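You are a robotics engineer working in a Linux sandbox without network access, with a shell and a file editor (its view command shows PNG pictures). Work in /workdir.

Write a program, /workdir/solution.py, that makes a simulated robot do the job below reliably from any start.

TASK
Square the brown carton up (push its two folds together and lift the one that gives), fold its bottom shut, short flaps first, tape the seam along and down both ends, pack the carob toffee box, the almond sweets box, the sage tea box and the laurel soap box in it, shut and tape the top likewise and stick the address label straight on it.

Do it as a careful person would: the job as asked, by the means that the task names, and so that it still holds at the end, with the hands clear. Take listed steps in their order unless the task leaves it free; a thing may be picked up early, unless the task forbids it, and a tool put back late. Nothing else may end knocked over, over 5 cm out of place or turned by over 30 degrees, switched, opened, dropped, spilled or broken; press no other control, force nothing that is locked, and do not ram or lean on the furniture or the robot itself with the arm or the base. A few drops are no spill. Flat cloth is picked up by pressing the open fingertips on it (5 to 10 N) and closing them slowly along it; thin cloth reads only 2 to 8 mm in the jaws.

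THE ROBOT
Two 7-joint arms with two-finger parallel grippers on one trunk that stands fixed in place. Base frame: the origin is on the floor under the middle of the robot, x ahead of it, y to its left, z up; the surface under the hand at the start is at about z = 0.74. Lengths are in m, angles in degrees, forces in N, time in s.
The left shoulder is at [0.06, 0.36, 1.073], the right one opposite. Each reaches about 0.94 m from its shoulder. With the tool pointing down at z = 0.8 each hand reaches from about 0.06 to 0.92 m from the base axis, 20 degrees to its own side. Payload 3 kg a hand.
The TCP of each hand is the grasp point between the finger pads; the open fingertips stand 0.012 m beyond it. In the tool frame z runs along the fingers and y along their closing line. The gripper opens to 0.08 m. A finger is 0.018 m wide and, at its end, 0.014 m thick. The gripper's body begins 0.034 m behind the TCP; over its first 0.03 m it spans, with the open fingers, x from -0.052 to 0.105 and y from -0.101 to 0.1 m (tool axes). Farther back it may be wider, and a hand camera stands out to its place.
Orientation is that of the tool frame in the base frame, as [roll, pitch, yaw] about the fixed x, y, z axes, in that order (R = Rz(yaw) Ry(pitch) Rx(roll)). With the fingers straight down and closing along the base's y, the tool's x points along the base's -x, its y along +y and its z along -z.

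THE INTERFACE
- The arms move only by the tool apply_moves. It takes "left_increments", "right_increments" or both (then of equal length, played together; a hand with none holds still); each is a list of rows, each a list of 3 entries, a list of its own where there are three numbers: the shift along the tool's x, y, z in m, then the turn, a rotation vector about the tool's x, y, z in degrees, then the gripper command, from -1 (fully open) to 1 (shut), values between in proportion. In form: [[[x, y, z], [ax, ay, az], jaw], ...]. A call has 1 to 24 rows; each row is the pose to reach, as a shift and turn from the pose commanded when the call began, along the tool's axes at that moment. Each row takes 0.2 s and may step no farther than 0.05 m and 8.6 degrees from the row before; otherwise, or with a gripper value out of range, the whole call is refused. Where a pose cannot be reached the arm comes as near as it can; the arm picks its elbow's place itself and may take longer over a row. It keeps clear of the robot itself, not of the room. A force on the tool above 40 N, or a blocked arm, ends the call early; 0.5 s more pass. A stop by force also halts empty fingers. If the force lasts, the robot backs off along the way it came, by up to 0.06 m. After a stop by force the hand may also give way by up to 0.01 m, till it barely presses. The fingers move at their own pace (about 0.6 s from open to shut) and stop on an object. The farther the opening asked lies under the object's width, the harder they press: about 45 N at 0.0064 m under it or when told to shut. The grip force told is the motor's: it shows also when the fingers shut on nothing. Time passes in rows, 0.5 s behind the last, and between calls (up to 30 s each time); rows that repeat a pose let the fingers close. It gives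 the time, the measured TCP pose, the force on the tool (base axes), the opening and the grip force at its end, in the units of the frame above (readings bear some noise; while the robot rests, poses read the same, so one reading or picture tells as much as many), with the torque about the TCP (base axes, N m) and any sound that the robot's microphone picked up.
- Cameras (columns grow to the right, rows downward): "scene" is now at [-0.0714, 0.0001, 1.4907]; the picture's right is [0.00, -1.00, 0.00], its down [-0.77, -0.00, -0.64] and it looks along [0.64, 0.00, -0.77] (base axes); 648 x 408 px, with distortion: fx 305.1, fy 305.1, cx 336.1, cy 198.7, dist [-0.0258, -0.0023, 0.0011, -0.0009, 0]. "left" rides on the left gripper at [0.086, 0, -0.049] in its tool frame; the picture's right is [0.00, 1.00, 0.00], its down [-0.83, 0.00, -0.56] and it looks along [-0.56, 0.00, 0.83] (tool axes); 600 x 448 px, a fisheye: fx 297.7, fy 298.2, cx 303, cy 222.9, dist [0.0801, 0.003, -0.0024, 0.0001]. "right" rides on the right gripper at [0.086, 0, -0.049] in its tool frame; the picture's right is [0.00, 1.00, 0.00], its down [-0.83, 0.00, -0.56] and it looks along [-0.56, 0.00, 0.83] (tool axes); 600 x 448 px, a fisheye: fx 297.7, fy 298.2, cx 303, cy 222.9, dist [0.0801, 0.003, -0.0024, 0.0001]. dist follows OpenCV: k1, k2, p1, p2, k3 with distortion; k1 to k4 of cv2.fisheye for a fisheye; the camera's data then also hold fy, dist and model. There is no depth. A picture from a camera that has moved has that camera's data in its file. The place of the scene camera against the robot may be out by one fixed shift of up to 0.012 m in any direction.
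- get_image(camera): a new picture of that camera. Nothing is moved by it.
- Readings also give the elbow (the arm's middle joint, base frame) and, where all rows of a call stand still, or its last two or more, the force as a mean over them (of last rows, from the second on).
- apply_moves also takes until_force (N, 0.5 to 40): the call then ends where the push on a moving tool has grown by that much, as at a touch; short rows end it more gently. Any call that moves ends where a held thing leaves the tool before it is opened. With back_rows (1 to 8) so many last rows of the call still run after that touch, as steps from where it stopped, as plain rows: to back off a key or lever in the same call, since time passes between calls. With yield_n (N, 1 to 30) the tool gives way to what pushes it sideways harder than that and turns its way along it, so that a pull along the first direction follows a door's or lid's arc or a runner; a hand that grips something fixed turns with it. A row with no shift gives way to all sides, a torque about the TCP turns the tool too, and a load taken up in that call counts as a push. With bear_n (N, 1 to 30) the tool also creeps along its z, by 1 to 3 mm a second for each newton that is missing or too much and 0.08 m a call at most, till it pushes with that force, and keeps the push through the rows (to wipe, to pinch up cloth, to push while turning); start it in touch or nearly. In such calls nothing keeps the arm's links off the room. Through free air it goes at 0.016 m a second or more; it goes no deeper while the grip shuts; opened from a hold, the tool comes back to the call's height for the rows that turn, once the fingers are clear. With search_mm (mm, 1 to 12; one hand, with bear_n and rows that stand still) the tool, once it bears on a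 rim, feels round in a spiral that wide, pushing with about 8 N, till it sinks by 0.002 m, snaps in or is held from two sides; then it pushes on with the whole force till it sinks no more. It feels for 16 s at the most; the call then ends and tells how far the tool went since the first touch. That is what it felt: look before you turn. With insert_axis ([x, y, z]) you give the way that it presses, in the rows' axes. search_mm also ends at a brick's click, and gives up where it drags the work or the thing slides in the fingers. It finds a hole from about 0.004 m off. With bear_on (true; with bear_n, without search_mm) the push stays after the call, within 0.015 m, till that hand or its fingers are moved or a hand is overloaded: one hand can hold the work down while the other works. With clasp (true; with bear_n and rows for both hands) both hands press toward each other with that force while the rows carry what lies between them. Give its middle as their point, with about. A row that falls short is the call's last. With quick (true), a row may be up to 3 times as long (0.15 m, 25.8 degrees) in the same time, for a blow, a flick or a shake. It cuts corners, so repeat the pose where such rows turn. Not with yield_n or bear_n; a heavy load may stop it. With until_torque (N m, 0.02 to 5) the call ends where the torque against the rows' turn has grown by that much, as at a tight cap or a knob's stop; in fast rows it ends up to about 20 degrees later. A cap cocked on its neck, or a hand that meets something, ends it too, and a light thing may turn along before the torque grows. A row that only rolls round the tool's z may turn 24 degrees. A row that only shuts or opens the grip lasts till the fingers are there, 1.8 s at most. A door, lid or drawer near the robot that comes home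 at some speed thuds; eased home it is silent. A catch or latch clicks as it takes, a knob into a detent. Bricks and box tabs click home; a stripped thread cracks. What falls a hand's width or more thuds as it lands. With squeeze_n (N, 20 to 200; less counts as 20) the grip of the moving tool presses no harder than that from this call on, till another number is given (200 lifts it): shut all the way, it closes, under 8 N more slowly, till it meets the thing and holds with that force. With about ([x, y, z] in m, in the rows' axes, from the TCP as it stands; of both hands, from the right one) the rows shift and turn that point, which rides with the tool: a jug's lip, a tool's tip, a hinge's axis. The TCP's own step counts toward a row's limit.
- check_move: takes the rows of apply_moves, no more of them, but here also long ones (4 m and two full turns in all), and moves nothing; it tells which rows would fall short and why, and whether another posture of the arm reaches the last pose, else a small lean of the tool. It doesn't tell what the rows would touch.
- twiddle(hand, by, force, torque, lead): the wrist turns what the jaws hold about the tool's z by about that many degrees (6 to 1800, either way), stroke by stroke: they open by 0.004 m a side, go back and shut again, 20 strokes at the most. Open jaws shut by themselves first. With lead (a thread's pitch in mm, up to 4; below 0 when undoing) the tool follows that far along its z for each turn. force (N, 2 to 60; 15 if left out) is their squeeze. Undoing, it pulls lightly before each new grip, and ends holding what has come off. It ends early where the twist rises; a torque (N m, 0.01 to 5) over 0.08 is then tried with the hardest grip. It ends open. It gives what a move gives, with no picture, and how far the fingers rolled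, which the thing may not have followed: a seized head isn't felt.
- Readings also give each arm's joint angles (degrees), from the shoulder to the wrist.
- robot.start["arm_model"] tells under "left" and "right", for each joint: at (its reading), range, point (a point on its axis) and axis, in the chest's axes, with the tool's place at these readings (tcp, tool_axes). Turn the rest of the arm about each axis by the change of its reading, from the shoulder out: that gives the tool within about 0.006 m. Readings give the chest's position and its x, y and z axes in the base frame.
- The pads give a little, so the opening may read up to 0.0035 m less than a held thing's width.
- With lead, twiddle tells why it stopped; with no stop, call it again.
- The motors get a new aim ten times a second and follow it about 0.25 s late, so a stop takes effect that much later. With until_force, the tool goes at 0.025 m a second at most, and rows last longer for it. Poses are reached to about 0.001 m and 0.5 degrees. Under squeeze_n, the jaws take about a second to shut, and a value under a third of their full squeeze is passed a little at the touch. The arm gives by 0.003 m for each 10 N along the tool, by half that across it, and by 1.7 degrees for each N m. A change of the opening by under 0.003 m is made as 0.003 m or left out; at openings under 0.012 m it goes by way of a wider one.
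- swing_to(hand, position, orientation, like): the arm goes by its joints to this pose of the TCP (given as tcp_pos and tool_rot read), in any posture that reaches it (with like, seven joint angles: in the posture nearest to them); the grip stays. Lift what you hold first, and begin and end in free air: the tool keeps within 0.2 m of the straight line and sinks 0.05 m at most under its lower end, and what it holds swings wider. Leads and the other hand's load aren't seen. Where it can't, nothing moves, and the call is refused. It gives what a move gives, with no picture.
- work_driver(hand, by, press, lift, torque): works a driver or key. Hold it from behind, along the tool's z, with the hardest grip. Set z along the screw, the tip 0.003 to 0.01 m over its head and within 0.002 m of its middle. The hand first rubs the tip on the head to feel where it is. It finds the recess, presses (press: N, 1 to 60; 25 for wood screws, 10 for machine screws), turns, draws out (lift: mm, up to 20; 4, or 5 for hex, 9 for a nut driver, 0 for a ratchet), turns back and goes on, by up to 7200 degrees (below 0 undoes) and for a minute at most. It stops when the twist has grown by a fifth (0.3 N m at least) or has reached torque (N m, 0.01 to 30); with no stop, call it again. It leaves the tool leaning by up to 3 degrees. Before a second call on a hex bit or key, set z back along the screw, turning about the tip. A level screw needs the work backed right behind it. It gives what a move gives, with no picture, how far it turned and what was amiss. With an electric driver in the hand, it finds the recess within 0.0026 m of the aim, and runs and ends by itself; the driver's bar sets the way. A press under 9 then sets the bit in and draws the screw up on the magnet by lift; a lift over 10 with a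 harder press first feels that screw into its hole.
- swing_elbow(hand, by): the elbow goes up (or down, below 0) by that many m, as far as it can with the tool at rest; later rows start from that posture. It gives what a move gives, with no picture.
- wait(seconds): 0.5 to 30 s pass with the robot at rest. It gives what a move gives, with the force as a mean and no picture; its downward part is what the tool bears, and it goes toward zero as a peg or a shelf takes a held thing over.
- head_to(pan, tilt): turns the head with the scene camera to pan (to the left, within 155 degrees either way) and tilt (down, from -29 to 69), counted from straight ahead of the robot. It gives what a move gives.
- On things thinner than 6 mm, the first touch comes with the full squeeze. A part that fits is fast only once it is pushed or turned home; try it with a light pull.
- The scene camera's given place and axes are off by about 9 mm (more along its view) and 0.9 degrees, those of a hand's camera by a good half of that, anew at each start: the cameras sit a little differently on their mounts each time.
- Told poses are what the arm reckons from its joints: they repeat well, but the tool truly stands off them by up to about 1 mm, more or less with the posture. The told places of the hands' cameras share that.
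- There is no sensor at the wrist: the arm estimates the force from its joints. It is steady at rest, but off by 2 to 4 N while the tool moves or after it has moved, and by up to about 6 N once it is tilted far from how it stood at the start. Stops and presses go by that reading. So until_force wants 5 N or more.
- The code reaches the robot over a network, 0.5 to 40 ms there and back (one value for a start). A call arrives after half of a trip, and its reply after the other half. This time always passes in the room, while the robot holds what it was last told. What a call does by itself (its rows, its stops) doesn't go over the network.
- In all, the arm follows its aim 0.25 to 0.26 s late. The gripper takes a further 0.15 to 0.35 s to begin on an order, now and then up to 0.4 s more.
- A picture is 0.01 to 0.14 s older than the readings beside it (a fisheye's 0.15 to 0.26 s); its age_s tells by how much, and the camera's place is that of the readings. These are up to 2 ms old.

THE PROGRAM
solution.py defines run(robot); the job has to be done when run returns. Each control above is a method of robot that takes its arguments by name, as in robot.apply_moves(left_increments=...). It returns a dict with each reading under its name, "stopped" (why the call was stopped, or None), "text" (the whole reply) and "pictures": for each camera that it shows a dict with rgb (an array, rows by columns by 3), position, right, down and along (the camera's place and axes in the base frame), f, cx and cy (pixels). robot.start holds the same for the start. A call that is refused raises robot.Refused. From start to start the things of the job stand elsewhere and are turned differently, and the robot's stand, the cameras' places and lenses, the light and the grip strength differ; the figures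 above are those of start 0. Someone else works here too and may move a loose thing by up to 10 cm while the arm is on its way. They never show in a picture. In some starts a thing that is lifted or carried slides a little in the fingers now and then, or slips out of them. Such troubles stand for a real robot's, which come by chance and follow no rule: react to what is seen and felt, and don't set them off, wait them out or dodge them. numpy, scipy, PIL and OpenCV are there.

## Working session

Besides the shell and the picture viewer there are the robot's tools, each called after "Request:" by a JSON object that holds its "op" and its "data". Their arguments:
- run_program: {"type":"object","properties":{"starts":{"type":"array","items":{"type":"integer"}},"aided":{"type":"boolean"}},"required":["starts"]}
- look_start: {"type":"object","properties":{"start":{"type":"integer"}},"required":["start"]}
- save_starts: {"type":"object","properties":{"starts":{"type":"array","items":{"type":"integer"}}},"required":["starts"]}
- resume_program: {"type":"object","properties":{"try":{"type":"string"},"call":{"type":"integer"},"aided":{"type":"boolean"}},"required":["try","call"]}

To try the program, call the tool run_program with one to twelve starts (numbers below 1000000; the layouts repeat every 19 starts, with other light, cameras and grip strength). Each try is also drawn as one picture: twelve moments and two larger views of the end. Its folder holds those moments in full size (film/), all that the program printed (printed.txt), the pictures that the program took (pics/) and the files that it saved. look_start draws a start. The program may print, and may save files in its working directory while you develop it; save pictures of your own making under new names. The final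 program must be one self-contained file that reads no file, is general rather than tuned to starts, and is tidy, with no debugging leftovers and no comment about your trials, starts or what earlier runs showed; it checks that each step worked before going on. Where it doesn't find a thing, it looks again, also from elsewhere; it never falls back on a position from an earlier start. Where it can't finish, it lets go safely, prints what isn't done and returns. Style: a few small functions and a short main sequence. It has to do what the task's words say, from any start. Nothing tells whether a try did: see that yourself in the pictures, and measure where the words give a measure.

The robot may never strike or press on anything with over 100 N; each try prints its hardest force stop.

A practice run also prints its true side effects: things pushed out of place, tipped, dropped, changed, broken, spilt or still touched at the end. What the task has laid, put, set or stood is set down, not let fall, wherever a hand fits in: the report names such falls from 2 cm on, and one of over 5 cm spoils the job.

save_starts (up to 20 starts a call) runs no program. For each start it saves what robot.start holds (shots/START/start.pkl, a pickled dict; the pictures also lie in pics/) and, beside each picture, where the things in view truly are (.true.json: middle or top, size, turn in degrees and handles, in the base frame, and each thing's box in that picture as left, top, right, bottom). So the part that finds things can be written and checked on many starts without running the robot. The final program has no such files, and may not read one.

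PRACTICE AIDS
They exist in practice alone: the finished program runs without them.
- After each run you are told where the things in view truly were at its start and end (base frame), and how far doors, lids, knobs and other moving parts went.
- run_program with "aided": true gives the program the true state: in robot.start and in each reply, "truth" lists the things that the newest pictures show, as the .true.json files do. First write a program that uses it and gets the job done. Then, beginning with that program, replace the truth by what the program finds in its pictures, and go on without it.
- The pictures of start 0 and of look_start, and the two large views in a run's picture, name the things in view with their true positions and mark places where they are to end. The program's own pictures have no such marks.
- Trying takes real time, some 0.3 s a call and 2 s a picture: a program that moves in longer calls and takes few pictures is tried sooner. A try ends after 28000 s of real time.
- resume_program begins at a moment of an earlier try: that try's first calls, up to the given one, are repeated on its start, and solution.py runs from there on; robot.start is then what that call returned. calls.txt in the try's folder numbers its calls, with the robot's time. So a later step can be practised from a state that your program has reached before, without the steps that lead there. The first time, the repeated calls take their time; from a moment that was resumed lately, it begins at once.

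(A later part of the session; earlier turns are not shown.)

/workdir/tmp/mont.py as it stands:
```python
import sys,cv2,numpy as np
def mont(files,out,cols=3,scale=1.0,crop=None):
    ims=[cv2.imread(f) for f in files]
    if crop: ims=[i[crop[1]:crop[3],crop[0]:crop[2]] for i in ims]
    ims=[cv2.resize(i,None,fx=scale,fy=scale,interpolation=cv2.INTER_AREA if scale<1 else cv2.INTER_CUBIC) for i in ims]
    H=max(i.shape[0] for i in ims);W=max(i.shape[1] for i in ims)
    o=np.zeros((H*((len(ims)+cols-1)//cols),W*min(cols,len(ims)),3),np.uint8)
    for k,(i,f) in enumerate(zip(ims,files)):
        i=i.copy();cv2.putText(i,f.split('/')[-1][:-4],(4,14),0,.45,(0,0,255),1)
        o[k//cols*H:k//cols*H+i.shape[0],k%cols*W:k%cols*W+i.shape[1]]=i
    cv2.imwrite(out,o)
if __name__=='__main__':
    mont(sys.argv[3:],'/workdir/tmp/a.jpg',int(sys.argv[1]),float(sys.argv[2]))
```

View /workdir/tmp/b.jpg

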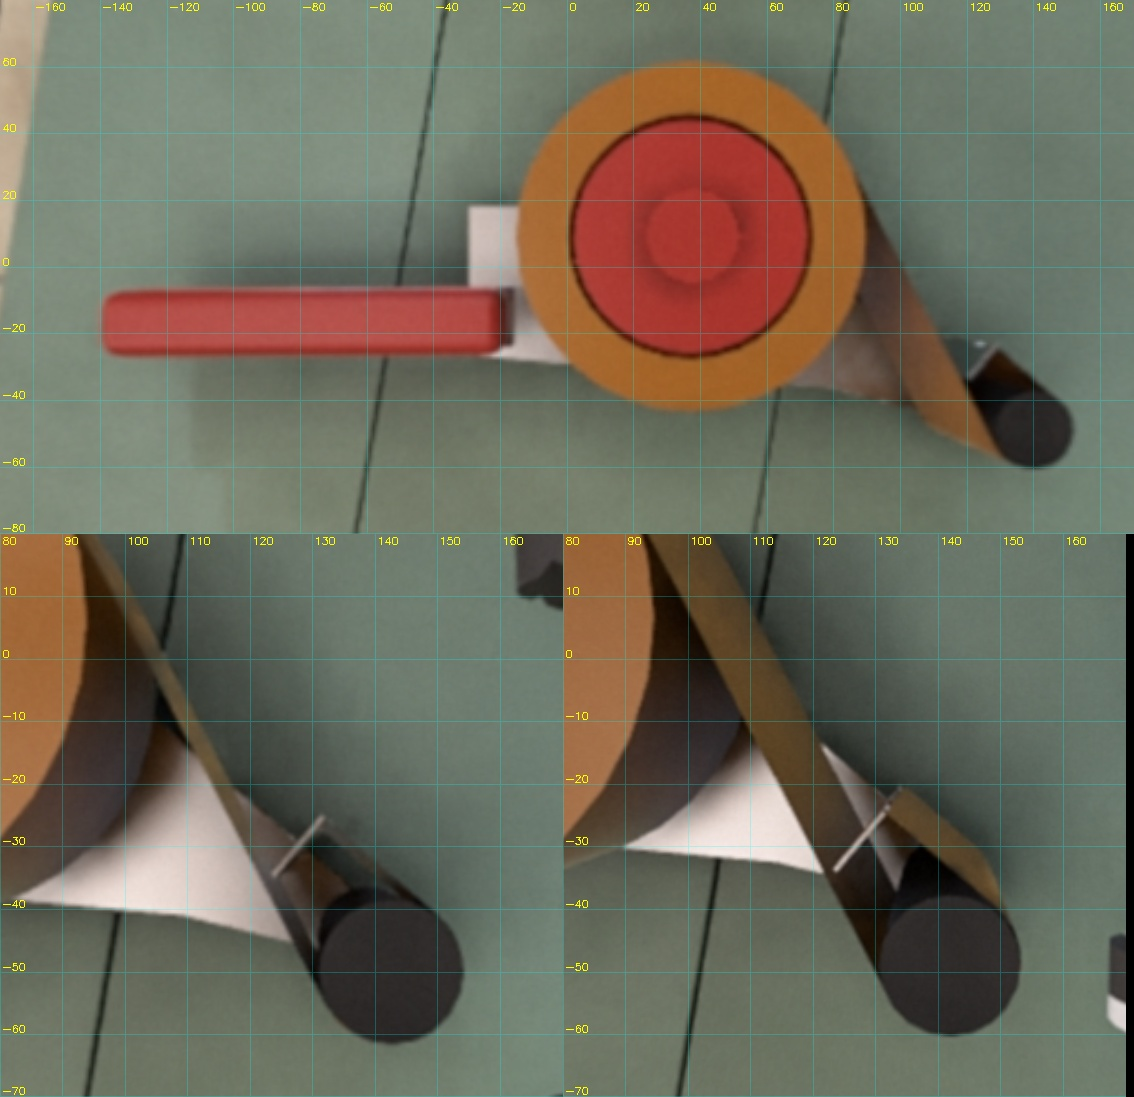

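View /workdir/tmp/a.jpg

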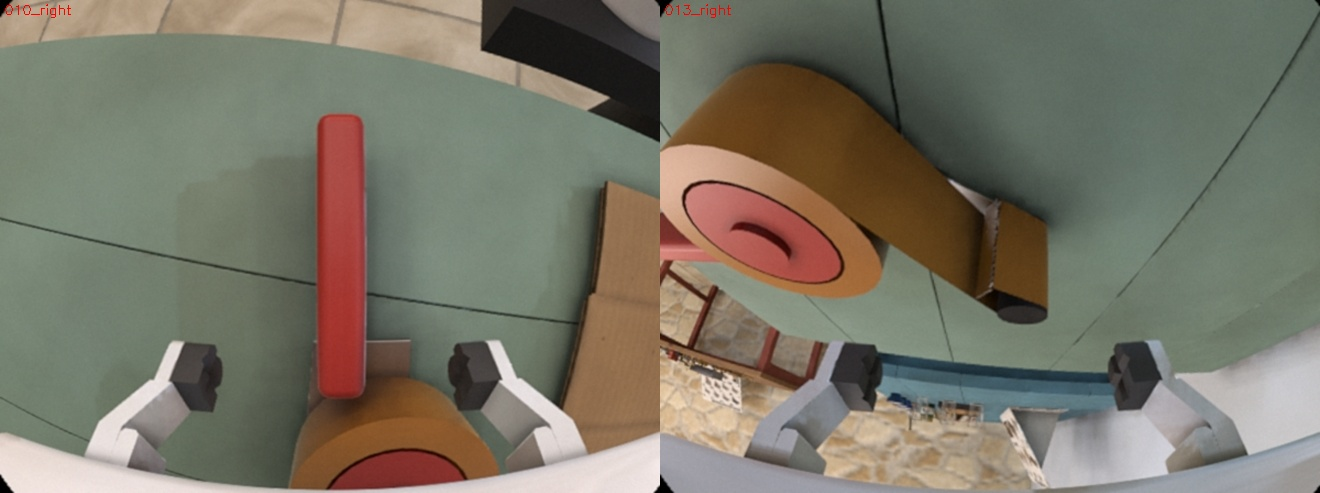

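```bash
cd /workdir && cat src/motion.py && cat src/camera.py && cat src/dev.py && cat mk.sh last.sh pics.sh && ls runs exp tmp
```

```text
import numpy as np
from scipy.spatial.transform import Rotation

HANDS = ("left", "right")
X, Y, Z = np.eye(3)
TABLE = 0.74
TIP = 0.012


class Failed(Exception):
    """A step of the job did not work."""


def unit(v):
    v = np.asarray(v, float)
    return v / np.linalg.norm(v)


def turn(axis, degrees):
    return Rotation.from_rotvec(unit(axis) * np.radians(degrees)).as_matrix()


def pose(position, rotation=None):
    T = np.eye(4)
    T[:3, 3] = position
    if rotation is not None:
        T[:3, :3] = rotation
    return T


def aim(fingers, camera):
    """Tool rotation with the fingers along one direction and the camera toward another."""
    z = unit(fingers)
    x = unit(np.asarray(camera, float) - z * np.dot(camera, z))
    return np.column_stack([x, np.cross(z, x), z])


def shifted(T, shift):
    return pose(T[:3, 3] + shift, T[:3, :3])


def turned(T, point, axis, degrees):
    R = turn(axis, degrees)
    return pose(point + R @ (T[:3, 3] - point), R @ T[:3, :3])


def tool_at(point, R, offset=(0, 0, TIP)):
    """Pose that brings a point of the tool (the fingertips, if not given) to a place."""
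    return pose(np.asarray(point, float) - R @ np.asarray(offset, float), R)


def gap(A, B):
    """Distance in m and angle in degrees between two poses."""
    angle = Rotation.from_matrix(A[:3, :3].T @ B[:3, :3]).magnitude()
    return np.linalg.norm(A[:3, 3] - B[:3, 3]), np.degrees(angle)


def blend(A, B, share):
    spin = Rotation.from_matrix(A[:3, :3].T @ B[:3, :3]).as_rotvec()
    return pose(A[:3, 3] + share * (B[:3, 3] - A[:3, 3]),
                A[:3, :3] @ Rotation.from_rotvec(spin * share).as_matrix())


class Arms:
    """Moves the hands through poses given in the base frame."""

    def __init__(self, robot):
        self.robot = robot
        self.reading = robot.wait(seconds=0.5)
        self.aimed = {h: self.at(h) for h in HANDS}
        self.opening = {h: self.width(h) if self.grip(h) < 5 else 0.0 for h in HANDS}

    def at(self, hand):
        R = Rotation.from_euler("xyz", self.reading[hand + "_tool_rot"], degrees=True)
        return pose(self.reading[hand + "_tcp_pos"], R.as_matrix())

    def width(self, hand):
        return self.reading[hand + "_gripper_width"]

    def grip(self, hand):
        return self.reading[hand + "_gripper_force"]

    def force(self, hand):
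        return np.array(self.reading[hand + "_force"])

    def joints(self, hand):
        return np.array(self.reading[hand + "_joint angles"])

    def rest(self, seconds=0.5):
        self.reading = self.robot.wait(seconds=seconds)

    def rows(self, hand, path):
        back = np.linalg.inv(self.aimed[hand])
        jaw = float(np.clip(1 - self.opening[hand] / 0.04, -1, 1))
        steps = [back @ T for T in path]
        return [[s[:3, 3].tolist(), Rotation.from_matrix(s[:3, :3]).as_rotvec(degrees=True).tolist(), jaw]
                for s in steps]

    def fill(self, ways, step, swivel):
        """Cuts the legs between the given poses into rows."""
        paths = {h: [] for h in ways}
        last = {h: self.aimed[h] for h in ways}
        for k in range(max(len(w) for w in ways.values())):
            goal = {h: w[min(k, len(w) - 1)] for h, w in ways.items()}
            gaps = [gap(last[h], goal[h]) for h in ways]
            count = int(np.ceil(max(1e-3, *(max(d / step, a / swivel) for d, a in gaps))))
            for h in ways:
                paths[h] += [blend(last[h], goal[h], (i + 1) / count) for i in range(count)]
            last = goal
        return paths

    def move(self, step=0.04, swivel=8.0, **given):
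        """Moves one or both hands through their poses; gives the reason for a stop, if any."""
        ways = {h: given.pop(h) for h in HANDS if h in given}
        ways = {h: w if isinstance(w, list) else [w] for h, w in ways.items()}
        paths = self.fill(ways, step, swivel)
        for first in range(0, len(next(iter(paths.values()))), 24):
            parts = {h: p[first:first + 24] for h, p in paths.items()}
            rows = {h + "_increments": self.rows(h, p) for h, p in parts.items()}
            self.reading = self.robot.apply_moves(**rows, **given)
            stopped = self.reading["stopped"]
            for h, part in parts.items():
                off, askew = gap(self.at(h), part[-1])
                free = np.linalg.norm(self.force(h)) < 3
                lost = stopped or off > 0.012 or askew > 5 or "bear_n" in given
                self.aimed[h] = self.at(h) if lost else part[-1]
            if stopped:
                return stopped
        return None

    def jaws(self, squeeze=None, **openings):
        self.opening.update(openings)
        extra = {"squeeze_n": squeeze} if squeeze else {}
        self.move(**{h: [self.aimed[h]] for h in openings}, **extra)

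    def swing(self, hand, T, like=None):
        angles = Rotation.from_matrix(T[:3, :3]).as_euler("xyz", degrees=True)
        extra = {} if like is None else {"like": [float(a) for a in like]}
        self.reading = self.robot.swing_to(hand=hand, position=T[:3, 3].tolist(), orientation=angles.tolist(), **extra)
        self.aimed[hand] = self.at(hand)

    def picture(self, camera):
        return self.robot.get_image(camera=camera)["pictures"][camera]
import cv2


class View:
    """A picture with its camera: maps between the base frame and pixels."""

    def __init__(self, shot, correction=None):
        self.rgb = np.asarray(shot["rgb"])
        axes = np.column_stack([shot["right"], shot["down"], shot["along"]]).astype(float)
        u, _, vt = np.linalg.svd(axes)
        self.told = pose(shot["position"], u @ vt)
        self.pose = self.told if correction is None else self.told @ correction
        self.focal = np.array([shot["f"], shot.get("fy", shot["f"])], float)
        self.centre = np.array([shot["cx"], shot["cy"]], float)
        self.dist = np.array(shot.get("dist", [0] * 5), float)
        self.fisheye = shot.get("model") == "fisheye"

    def lens(self, local):
        """Pixels of points given in the camera's axes."""
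        x, y, z = np.moveaxis(local, -1, 0)
        k = self.dist
        if self.fisheye:
            r = np.hypot(x, y) + 1e-12
            a = np.minimum(np.arctan2(r, z), 1.6)
            s = a * (1 + a ** 2 * (k[0] + a ** 2 * (k[1] + a ** 2 * (k[2] + a ** 2 * k[3])))) / r
            flat = np.stack([x * s, y * s], -1)
        else:
            x, y = x / np.maximum(z, 1e-3), y / np.maximum(z, 1e-3)
            q = np.minimum(x * x + y * y, 3.0)
            s = 1 + q * (k[0] + q * (k[1] + q * k[4]))
            flat = np.stack([x * s + 2 * k[2] * x * y + k[3] * (q + 2 * x * x),
                             y * s + k[2] * (q + 2 * y * y) + 2 * k[3] * x * y], -1)
        return flat * self.focal + self.centre

    def pixels(self, points):
        return self.lens((np.asarray(points, float) - self.pose[:3, 3]) @ self.pose[:3, :3])

    def local_rays(self, pixels):
        K = np.array([[self.focal[0], 0, self.centre[0]], [0, self.focal[1], self.centre[1]], [0, 0, 1]])
        given = np.asarray(pixels, float).reshape(-1, 1, 2)
        undo = cv2.fisheye.undistortPoints if self.fisheye else cv2.undistortPoints
        flat = undo(given, K, self.dist).reshape(-1, 2)
        rays = np.column_stack([flat, np.ones(len(flat))])
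        return rays / np.linalg.norm(rays, axis=1, keepdims=True)

    def at_height(self, pixels, z):
        """Where the pixels' rays meet a level plane."""
        rays = self.local_rays(pixels) @ self.pose[:3, :3].T
        eye = self.pose[:3, 3]
        return eye + rays * ((z - eye[2]) / np.minimum(rays[:, 2], -1e-3))[:, None]

    def sample(self, image, points, outside=0):
        """Values of a picture at a grid of points of the base frame."""
        px = self.pixels(points).astype(np.float32)
        return cv2.remap(image, px[..., 0], px[..., 1], cv2.INTER_LINEAR, borderValue=outside)

# ---------------- dev helpers ----------------
import pickle, time
np.set_printoptions(precision=4, suppress=True, linewidth=200)
import builtins
LOG = open('log.txt', 'w')
def print(*a, **k):
    builtins.print(*a, **k, file=LOG); LOG.flush()
class Spy:
    def __init__(s, robot):
        s.r = robot; s.start = robot.start; s.Refused = robot.Refused; s.n = 0; s.truth = {}; s.log = []; s.verbose = True
        s.take(robot.start)
    def take(s, o):
        s.fresh = {t['name'].replace('brown carton ', ''): t for t in o.get('truth', [])}
        s.truth.update(s.fresh)
    def __getattr__(s, name):
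        def call(**k):
            o = getattr(s.r, name)(**k); s.n += 1; s.take(o)
            s.log.append((s.n, name, {a: b for a, b in o.items() if a not in ('pictures', 'text')}))
            if s.verbose and 't' in o:
                hs = [h for h in HANDS if h + '_increments' in k or k.get('hand') == h] or HANDS
                f = lambda v, d=3: '[' + ' '.join(f'{x:.{d}f}' for x in v) + ']'
                extra = [l for l in o['text'].split('\n') if not l.startswith(('t:', 'left_', 'right_', 'chest', 'head', 'left joints', 'right joints', 'stops so far'))]
                extra = [l[:130] for l in extra]
                print(f"#{s.n} {o['t']:.0f}s {name[:5]}", *[f"{h[0].upper()}{f(o[h+'_tcp_pos'])} F{f(o[h+'_force'],1)} w{o[h+'_gripper_width']*1000:.0f}" + (f" q{f(o[h+'_joint angles'],0)}" if s.verbose > 1 else '') for h in hs], s.angles(), *extra)
            elif s.verbose and name == 'get_image':
                print(f"#{s.n} pic {k['camera']}", s.angles())
            return o
        return call
    def angles(s):
        return ' '.join(''.join(w[0] for w in n.split()[:2]) + f"{t['now']:.1f}" for n, t in sorted(s.fresh.items()) if 'now' in t)
    def show(s, *names):
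        for n, t in s.fresh.items():
            if any(m in n for m in names): print('   ', {a: b for a, b in t.items() if a != 'box'})
    def save(s):
        pickle.dump(s.log, open('log.pkl', 'wb'))

def run(robot):
    spy = Spy(robot)
    try:
        main(spy)
    except Exception:
        import traceback; print(traceback.format_exc()); builtins.print(traceback.format_exc()[-600:])
    spy.save()
    print('END', spy.n)

CAM = np.array([[0, 1, 0], [-.8266, 0, -.5628], [-.5628, 0, .8266]]).T
def eye_pose(cam, target, right):
    cam = np.array(cam, float); al = unit(np.array(target) - cam)
    r = unit(np.array(right, float) - al * np.dot(right, al)); R = np.array([r, np.cross(al, r), al]).T @ CAM.T
    u, _, vt = np.linalg.svd(R); R = u @ vt
    return pose(cam - R @ np.array([.086, 0, -.049]), R)
#!/bin/bash
# usage: mk.sh file...  -> solution.py = motion + dev + files
cd /workdir; cat src/motion.py src/camera.py src/dev.py "$@" > solution.py; python3 -m py_compile solution.py
#!/bin/bash
cd /workdir; d=$(ls -d runs/* | tail -1); echo $d; tail -${1:-60} $d/log.txt | sed -E "s/ [bflr][bt]-?0\.[0-9]//g; s/'moves': 'turns', //; s/, 'shut_open.*//; s/ (bw|rw)[0-9.]+//g; s/ apply//; s/'name': 'brown carton//" | cut -c1-${W:-200}
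#!/bin/bash
# pics.sh cols scale [pattern] [run]
cd /workdir; d=${4:-$(ls -d runs/* | tail -1)}; python3 tmp/mont.py $1 $2 $(ls $d/pics/*.png | grep -v /000_ | grep -E "${3:-.}")
exp:
e1.py
e2.py
e3.py

runs:
002_start2
003_start4
004_start4
005_start4
006_start4
007_start4
008_start4
009_start4
010_start4
011_start4
012_start4
013_start2

tmp:
a.jpg
b.jpg
lib.py
mont.py
ov0.png
ov1.png
ov2.png
ov3.png
```

```bash
cd /workdir && cat exp/e1.py exp/e2.py exp/e3.py tmp/lib.py; cat shots/4/pics/000_scene.true.json
```

```text
def main(r):
    a=Arms(r)
    DOWN=aim(-Z,-X)
    # clear boxes
    for n,to in (('sage tea box',[.52,.33]),('almond sweets box',[.42,.37]),('laurel soap box',[.62,.33])):
        t=r.truth[n]; c=np.array(t['centre']); d=turn(Z,t['yaw'])@X
        if d[0]>0.2: d=-d
        if abs(d[0])<.4 and d[1]<0: d=-d
        R=aim(-Z,d)
        a.move(left=[pose(c+Z*.12,R),pose(c+Z*.008,R)])
        a.jaws(left=0,squeeze=20)
        g=np.array([*to,c[2]+.009])
        a.move(left=[pose(c+Z*.12,R),pose(g+Z*.11,DOWN),pose(g,DOWN)])
        a.jaws(left=.08)
        a.move(left=pose(g+Z*.12,DOWN))
    c=np.array(r.truth['brown carton']['centre']); c[2]=TABLE
    A=c+Y*.1; B=c-Y*.1; C=c-Y*.25
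    RL=aim(-Z,Y); RR=aim(-Z,-Y)
    a.opening.update(left=.04,right=.04)
    a.move(left=tool_at(A+Y*.025+Z*.1,RL),right=tool_at(C-Y*.025+Z*.1,RR))
    a.picture('left');a.picture('right');a.picture('scene')
    a.move(left=tool_at(A+Y*.025+Z*.01,RL),right=tool_at(C-Y*.025+Z*.01,RR))
    for h in HANDS:
        a.move(**{h:shifted(a.aimed[h],-Z*.02)},until_force=6,step=.003)
        print(a.reading['text'])
    a.move(left=tool_at(A+Y*.025+Z*.002,RL),right=tool_at(C-Y*.025+Z*.002,RR))
    a.move(left=tool_at(A+Y*.01+Z*.002,RL),right=tool_at(C-Y*.01+Z*.002,RR),step=.005)
    a.picture('scene')
    for k in range(1,7):
        a.move(left=tool_at(A+Y*.01+Z*.002,RL),right=tool_at(C-Y*(.01-.002*k)+Z*.002,RR),step=.005)
    a.picture('scene');a.picture('left');a.picture('right')
    r.show('wall','carton')
def main(r):
    a=Arms(r); a.opening.update(left=.04,right=.02)
    for k in range(7):
        a.move(right=shifted(a.aimed['right'],-Y*.015+Z*.006),step=.005)
    a.move(left=shifted(a.aimed['left'],Y*.03+Z*.03),right=shifted(a.aimed['right'],Z*.06))
    r.show('wall')
    a.rest(15)
    a.picture('scene')
def main(r):
    a=Arms(r); r.verbose=2
    G=pose([.444,-.556,.769],turn(Z,10)); g=lambda *p:(G@np.array([*p,1]))[:3]
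    ey=G[:3,1]; ex=G[:3,0]
    for cam,t,rt in ((g(.13,-.03,.13),g(.13,-.03,0),ey),(g(.14,-.01,.11),g(.14,-.01,0),ey),(g(0,0,.25),g(0,0,0),ey),(g(-.09,-.02,.15),g(-.09,-.02,0),ey),
                     (g(.15,.09,.08),g(.13,-.03,0),ex),(g(.14,-.14,.08),g(.13,-.03,0),-ex)):
        T=eye_pose(cam,t,rt)
        a.move(right=[shifted(a.aimed['right'],Z*.05),shifted(T,Z*.08),T]); a.picture('right')
import json,glob,pickle,sys,os
exec(open('/workdir/src/motion.py').read()); exec(open('/workdir/src/camera.py').read())
np.set_printoptions(precision=4,suppress=True,linewidth=180)
def shot(png):
    d=json.load(open(png[:-4]+'.json')); d['rgb']=cv2.imread(png)[:,:,::-1].copy(); return d
def view(png,corr=None): return View(shot(png),corr)
def ortho(v,o,ex,ey,xr,yr,res=.0005,grid=.02):
    xs=np.arange(xr[0],xr[1],res); ys=np.arange(yr[1],yr[0],-res)
    P=np.asarray(o)+xs[None,:,None]*np.asarray(ex)+ys[:,None,None]*np.asarray(ey)
    im=v.sample(v.rgb,P)[:,:,::-1].copy()
    if grid:
        ov=im.copy()
        for g in np.arange(np.ceil(xr[0]/grid),xr[1]/grid):
            c=int(round((g*grid-xr[0])/res)); cv2.line(ov,(c,0),(c,im.shape[0]),(255,255,0),1); cv2.putText(im,'%d'%round(g*grid*1000),(c+2,10),0,.35,(0,255,255),1);cv2.putText(ov,'%d'%round(g*grid*1000),(c+2,10),0,.35,(0,255,255),1)
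        for g in np.arange(np.ceil(yr[0]/grid),yr[1]/grid):
            c=int(round((yr[1]-g*grid)/res)); cv2.line(ov,(0,c),(im.shape[1],c),(255,255,0),1); cv2.putText(im,'%d'%round(g*grid*1000),(2,c-2),0,.35,(0,255,255),1);cv2.putText(ov,'%d'%round(g*grid*1000),(2,c-2),0,.35,(0,255,255),1)
        im=cv2.addWeighted(im,.75,ov,.25,0)
    return im
def lastrun(): return sorted(glob.glob('/workdir/runs/*'))[-1]
def runpics(d=None,pat=''): return [f for f in sorted(glob.glob((d or lastrun())+'/pics/*'+pat+'.png')) if '/000_' not in f]
{"time_s": 0.0, "things": [{"name": "brown carton", "centre": [0.405, -0.125, 0.742], "size": [0.2, 0.091, 0.004], "yaw": -90.0, "tilt": 0, "foot_top_z": [0.74, 0.743]}, {"name": "carob toffee box", "centre": [0.296, 0.278, 0.756], "size": [0.08, 0.05, 0.032], "yaw": 166.0, "tilt": 0, "foot_top_z": [0.74, 0.772], "box": [219, 218, 248, 249]}, {"name": "brown carton inside", "top": [0.365, -0.125, 0.818], "size": [0.188, 0.138], "yaw": -90.0}, {"name": "almond sweets box", "centre": [0.301, 0.123, 0.758], "size": [0.08, 0.052, 0.036], "yaw": -172.0, "tilt": 0, "foot_top_z": [0.74, 0.776], "box": [276, 214, 298, 246]}, {"name": "sage tea box", "centre": [0.426, 0.055, 0.76], "size": [0.07, 0.048, 0.04], "yaw": -107.0, "tilt": 0, "foot_top_z": [0.74, 0.78], "box": [297, 182, 323, 206]}, {"name": "laurel soap box", "centre": [0.419, 0.171, 0.755], "size": [0.075, 0.05, 0.03], "yaw": 22.0, "tilt": 0, "foot_top_z": [0.74, 0.77], "box": [263, 184, 286, 211]}, {"name": "address label", "centre": [0.535, 0.13, 0.815], "size": [0.076, 0.114, 0.0], "yaw": -90.0, "tilt": 0, "foot_top_z": [0.814, 0.816], "box": [274, 145, 300, 172]}, {"name": "brown carton back top flap", "centre": [0.489, -0.275, 0.751], "handles": [[0.519, -0.275, 0.751]], "moves": "turns",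 "axis": [0.0, 1.0, 0.0], "pivot": [0.451, -0.275, 0.751], "now": 0.0, "shut_open": [90.0, 0.0], "box": [379, 169, 440, 188]}, {"name": "brown carton front top flap", "centre": [0.489, -0.125, 0.742], "handles": [[0.519, -0.125, 0.742]], "moves": "turns", "axis": [0.0, -1.0, 0.0], "pivot": [0.451, -0.125, 0.742], "now": 0.0, "shut_open": [90.0, 0.0], "box": [378, 172, 381, 188]}, {"name": "brown carton back wall", "centre": [0.405, -0.275, 0.751], "moves": "turns", "axis": [-1.0, 0.0, 0.0], "pivot": [0.405, -0.375, 0.749], "now": 178.0, "shut_open": [90.0, 0.0], "box": [380, 186, 448, 212]}, {"name": "brown carton left top flap", "centre": [0.485, -0.1, 0.748], "handles": [[0.515, -0.1, 0.748]], "moves": "turns", "axis": [0.0, 1.0, -0.03], "pivot": [0.447, -0.1, 0.748], "now": 0.0, "shut_open": [90.0, 0.0], "box": [336, 171, 380, 191]}, {"name": "brown carton left wall", "centre": [0.405, -0.1, 0.748], "moves": "turns", "axis": [-1.0, 0.0, 0.0], "pivot": [0.405, -0.175, 0.749], "now": 2.0, "shut_open": [90.0, 0.0], "box": [335, 189, 384, 213]}, {"name": "leaflet", "centre": [0.809, -0.2, 0.873], "size": [0.42, 0.193, 0.265], "yaw": -90.0, "tilt": 0, "foot_top_z": [0.74, 1.005], "box": [322, 46, 436, 136]}, {"name": "brown carton back bottom flap", "centre": [0.321, -0.275, 0.751], "handles": [[0.292, -0.307, 0.751]], "moves": "turns", "axis": [0.0, -1.0, 0.0], "pivot": [0.359, -0.275, 0.751], "now": 0.0, "shut_open": [90.0, 0.0], "box": [386, 210, 453, 234]}, {"name": "label feeder", "centre": [0.561, 0.13, 0.777], "size": [0.12, 0.118, 0.075], "yaw": -90.0, "tilt": 0, "foot_top_z": [0.74, 0.815], "box": [268, 139, 308, 178]}, {"name": "brown carton front bottom flap", "centre": [0.321, -0.125, 0.742], "handles": [[0.291, -0.093, 0.742]], "moves": "turns", "axis": [0.0,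 1.0, 0.0], "pivot": [0.359, -0.125, 0.742], "now": 0.0, "shut_open": [90.0, 0.0], "box": [338, 213, 403, 237]}]}
```

```bash
cd /workdir && python3 tmp/mont.py 4 0.75 $(for i in 0 1 2 3 5 6 7 8 9 10 11 12; do echo shots/$i/pics/000_scene.png; done); ls runs/013_start2/pics runs/002_start2/pics
```

```text
runs/002_start2/pics:
000_left.json
000_left.png
000_right.json
000_right.png
000_scene.json
000_scene.png
002_right.json
002_right.png
004_right.json
004_right.png
006_right.json
006_right.png
009_right.json
009_right.png
011_right.json
011_right.png
013_right.json
013_right.png
016_right.json
016_right.png
018_right.json
018_right.png
020_left.json
020_left.png
023_left.json
023_left.png
025_left.json
025_left.png

runs/013_start2/pics:
000_left.json
000_left.png
000_right.json
000_right.png
000_scene.json
000_scene.png
003_right.json
003_right.png
006_right.json
006_right.png
008_right.json
008_right.png
010_right.json
010_right.png
013_right.json
013_right.png
```

View /workdir/tmp/a.jpg

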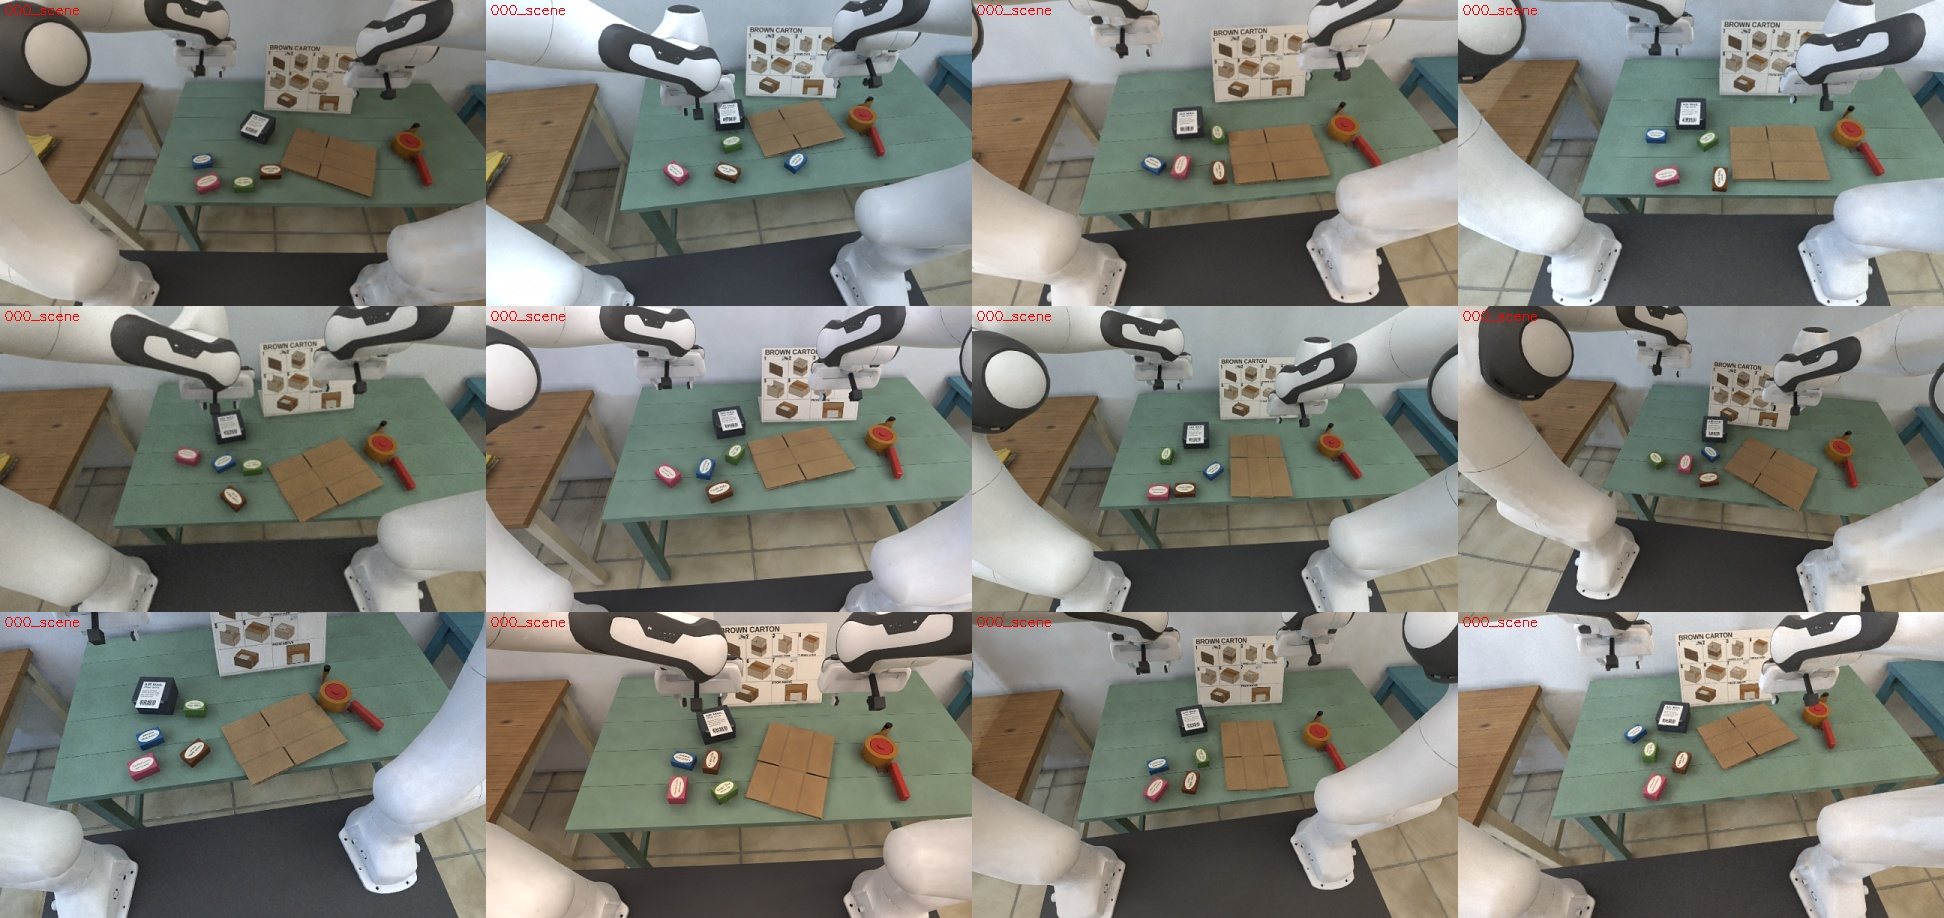

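```bash
cd /workdir && ./pics.sh 3 1 . runs/013_start2; cp tmp/a.jpg tmp/b.jpg; python3 tmp/mont.py 3 1 runs/002_start2/pics/0{11,13,16,18}_right.png runs/002_start2/pics/0{20,23}_left.png
```

```text
(no output)
```

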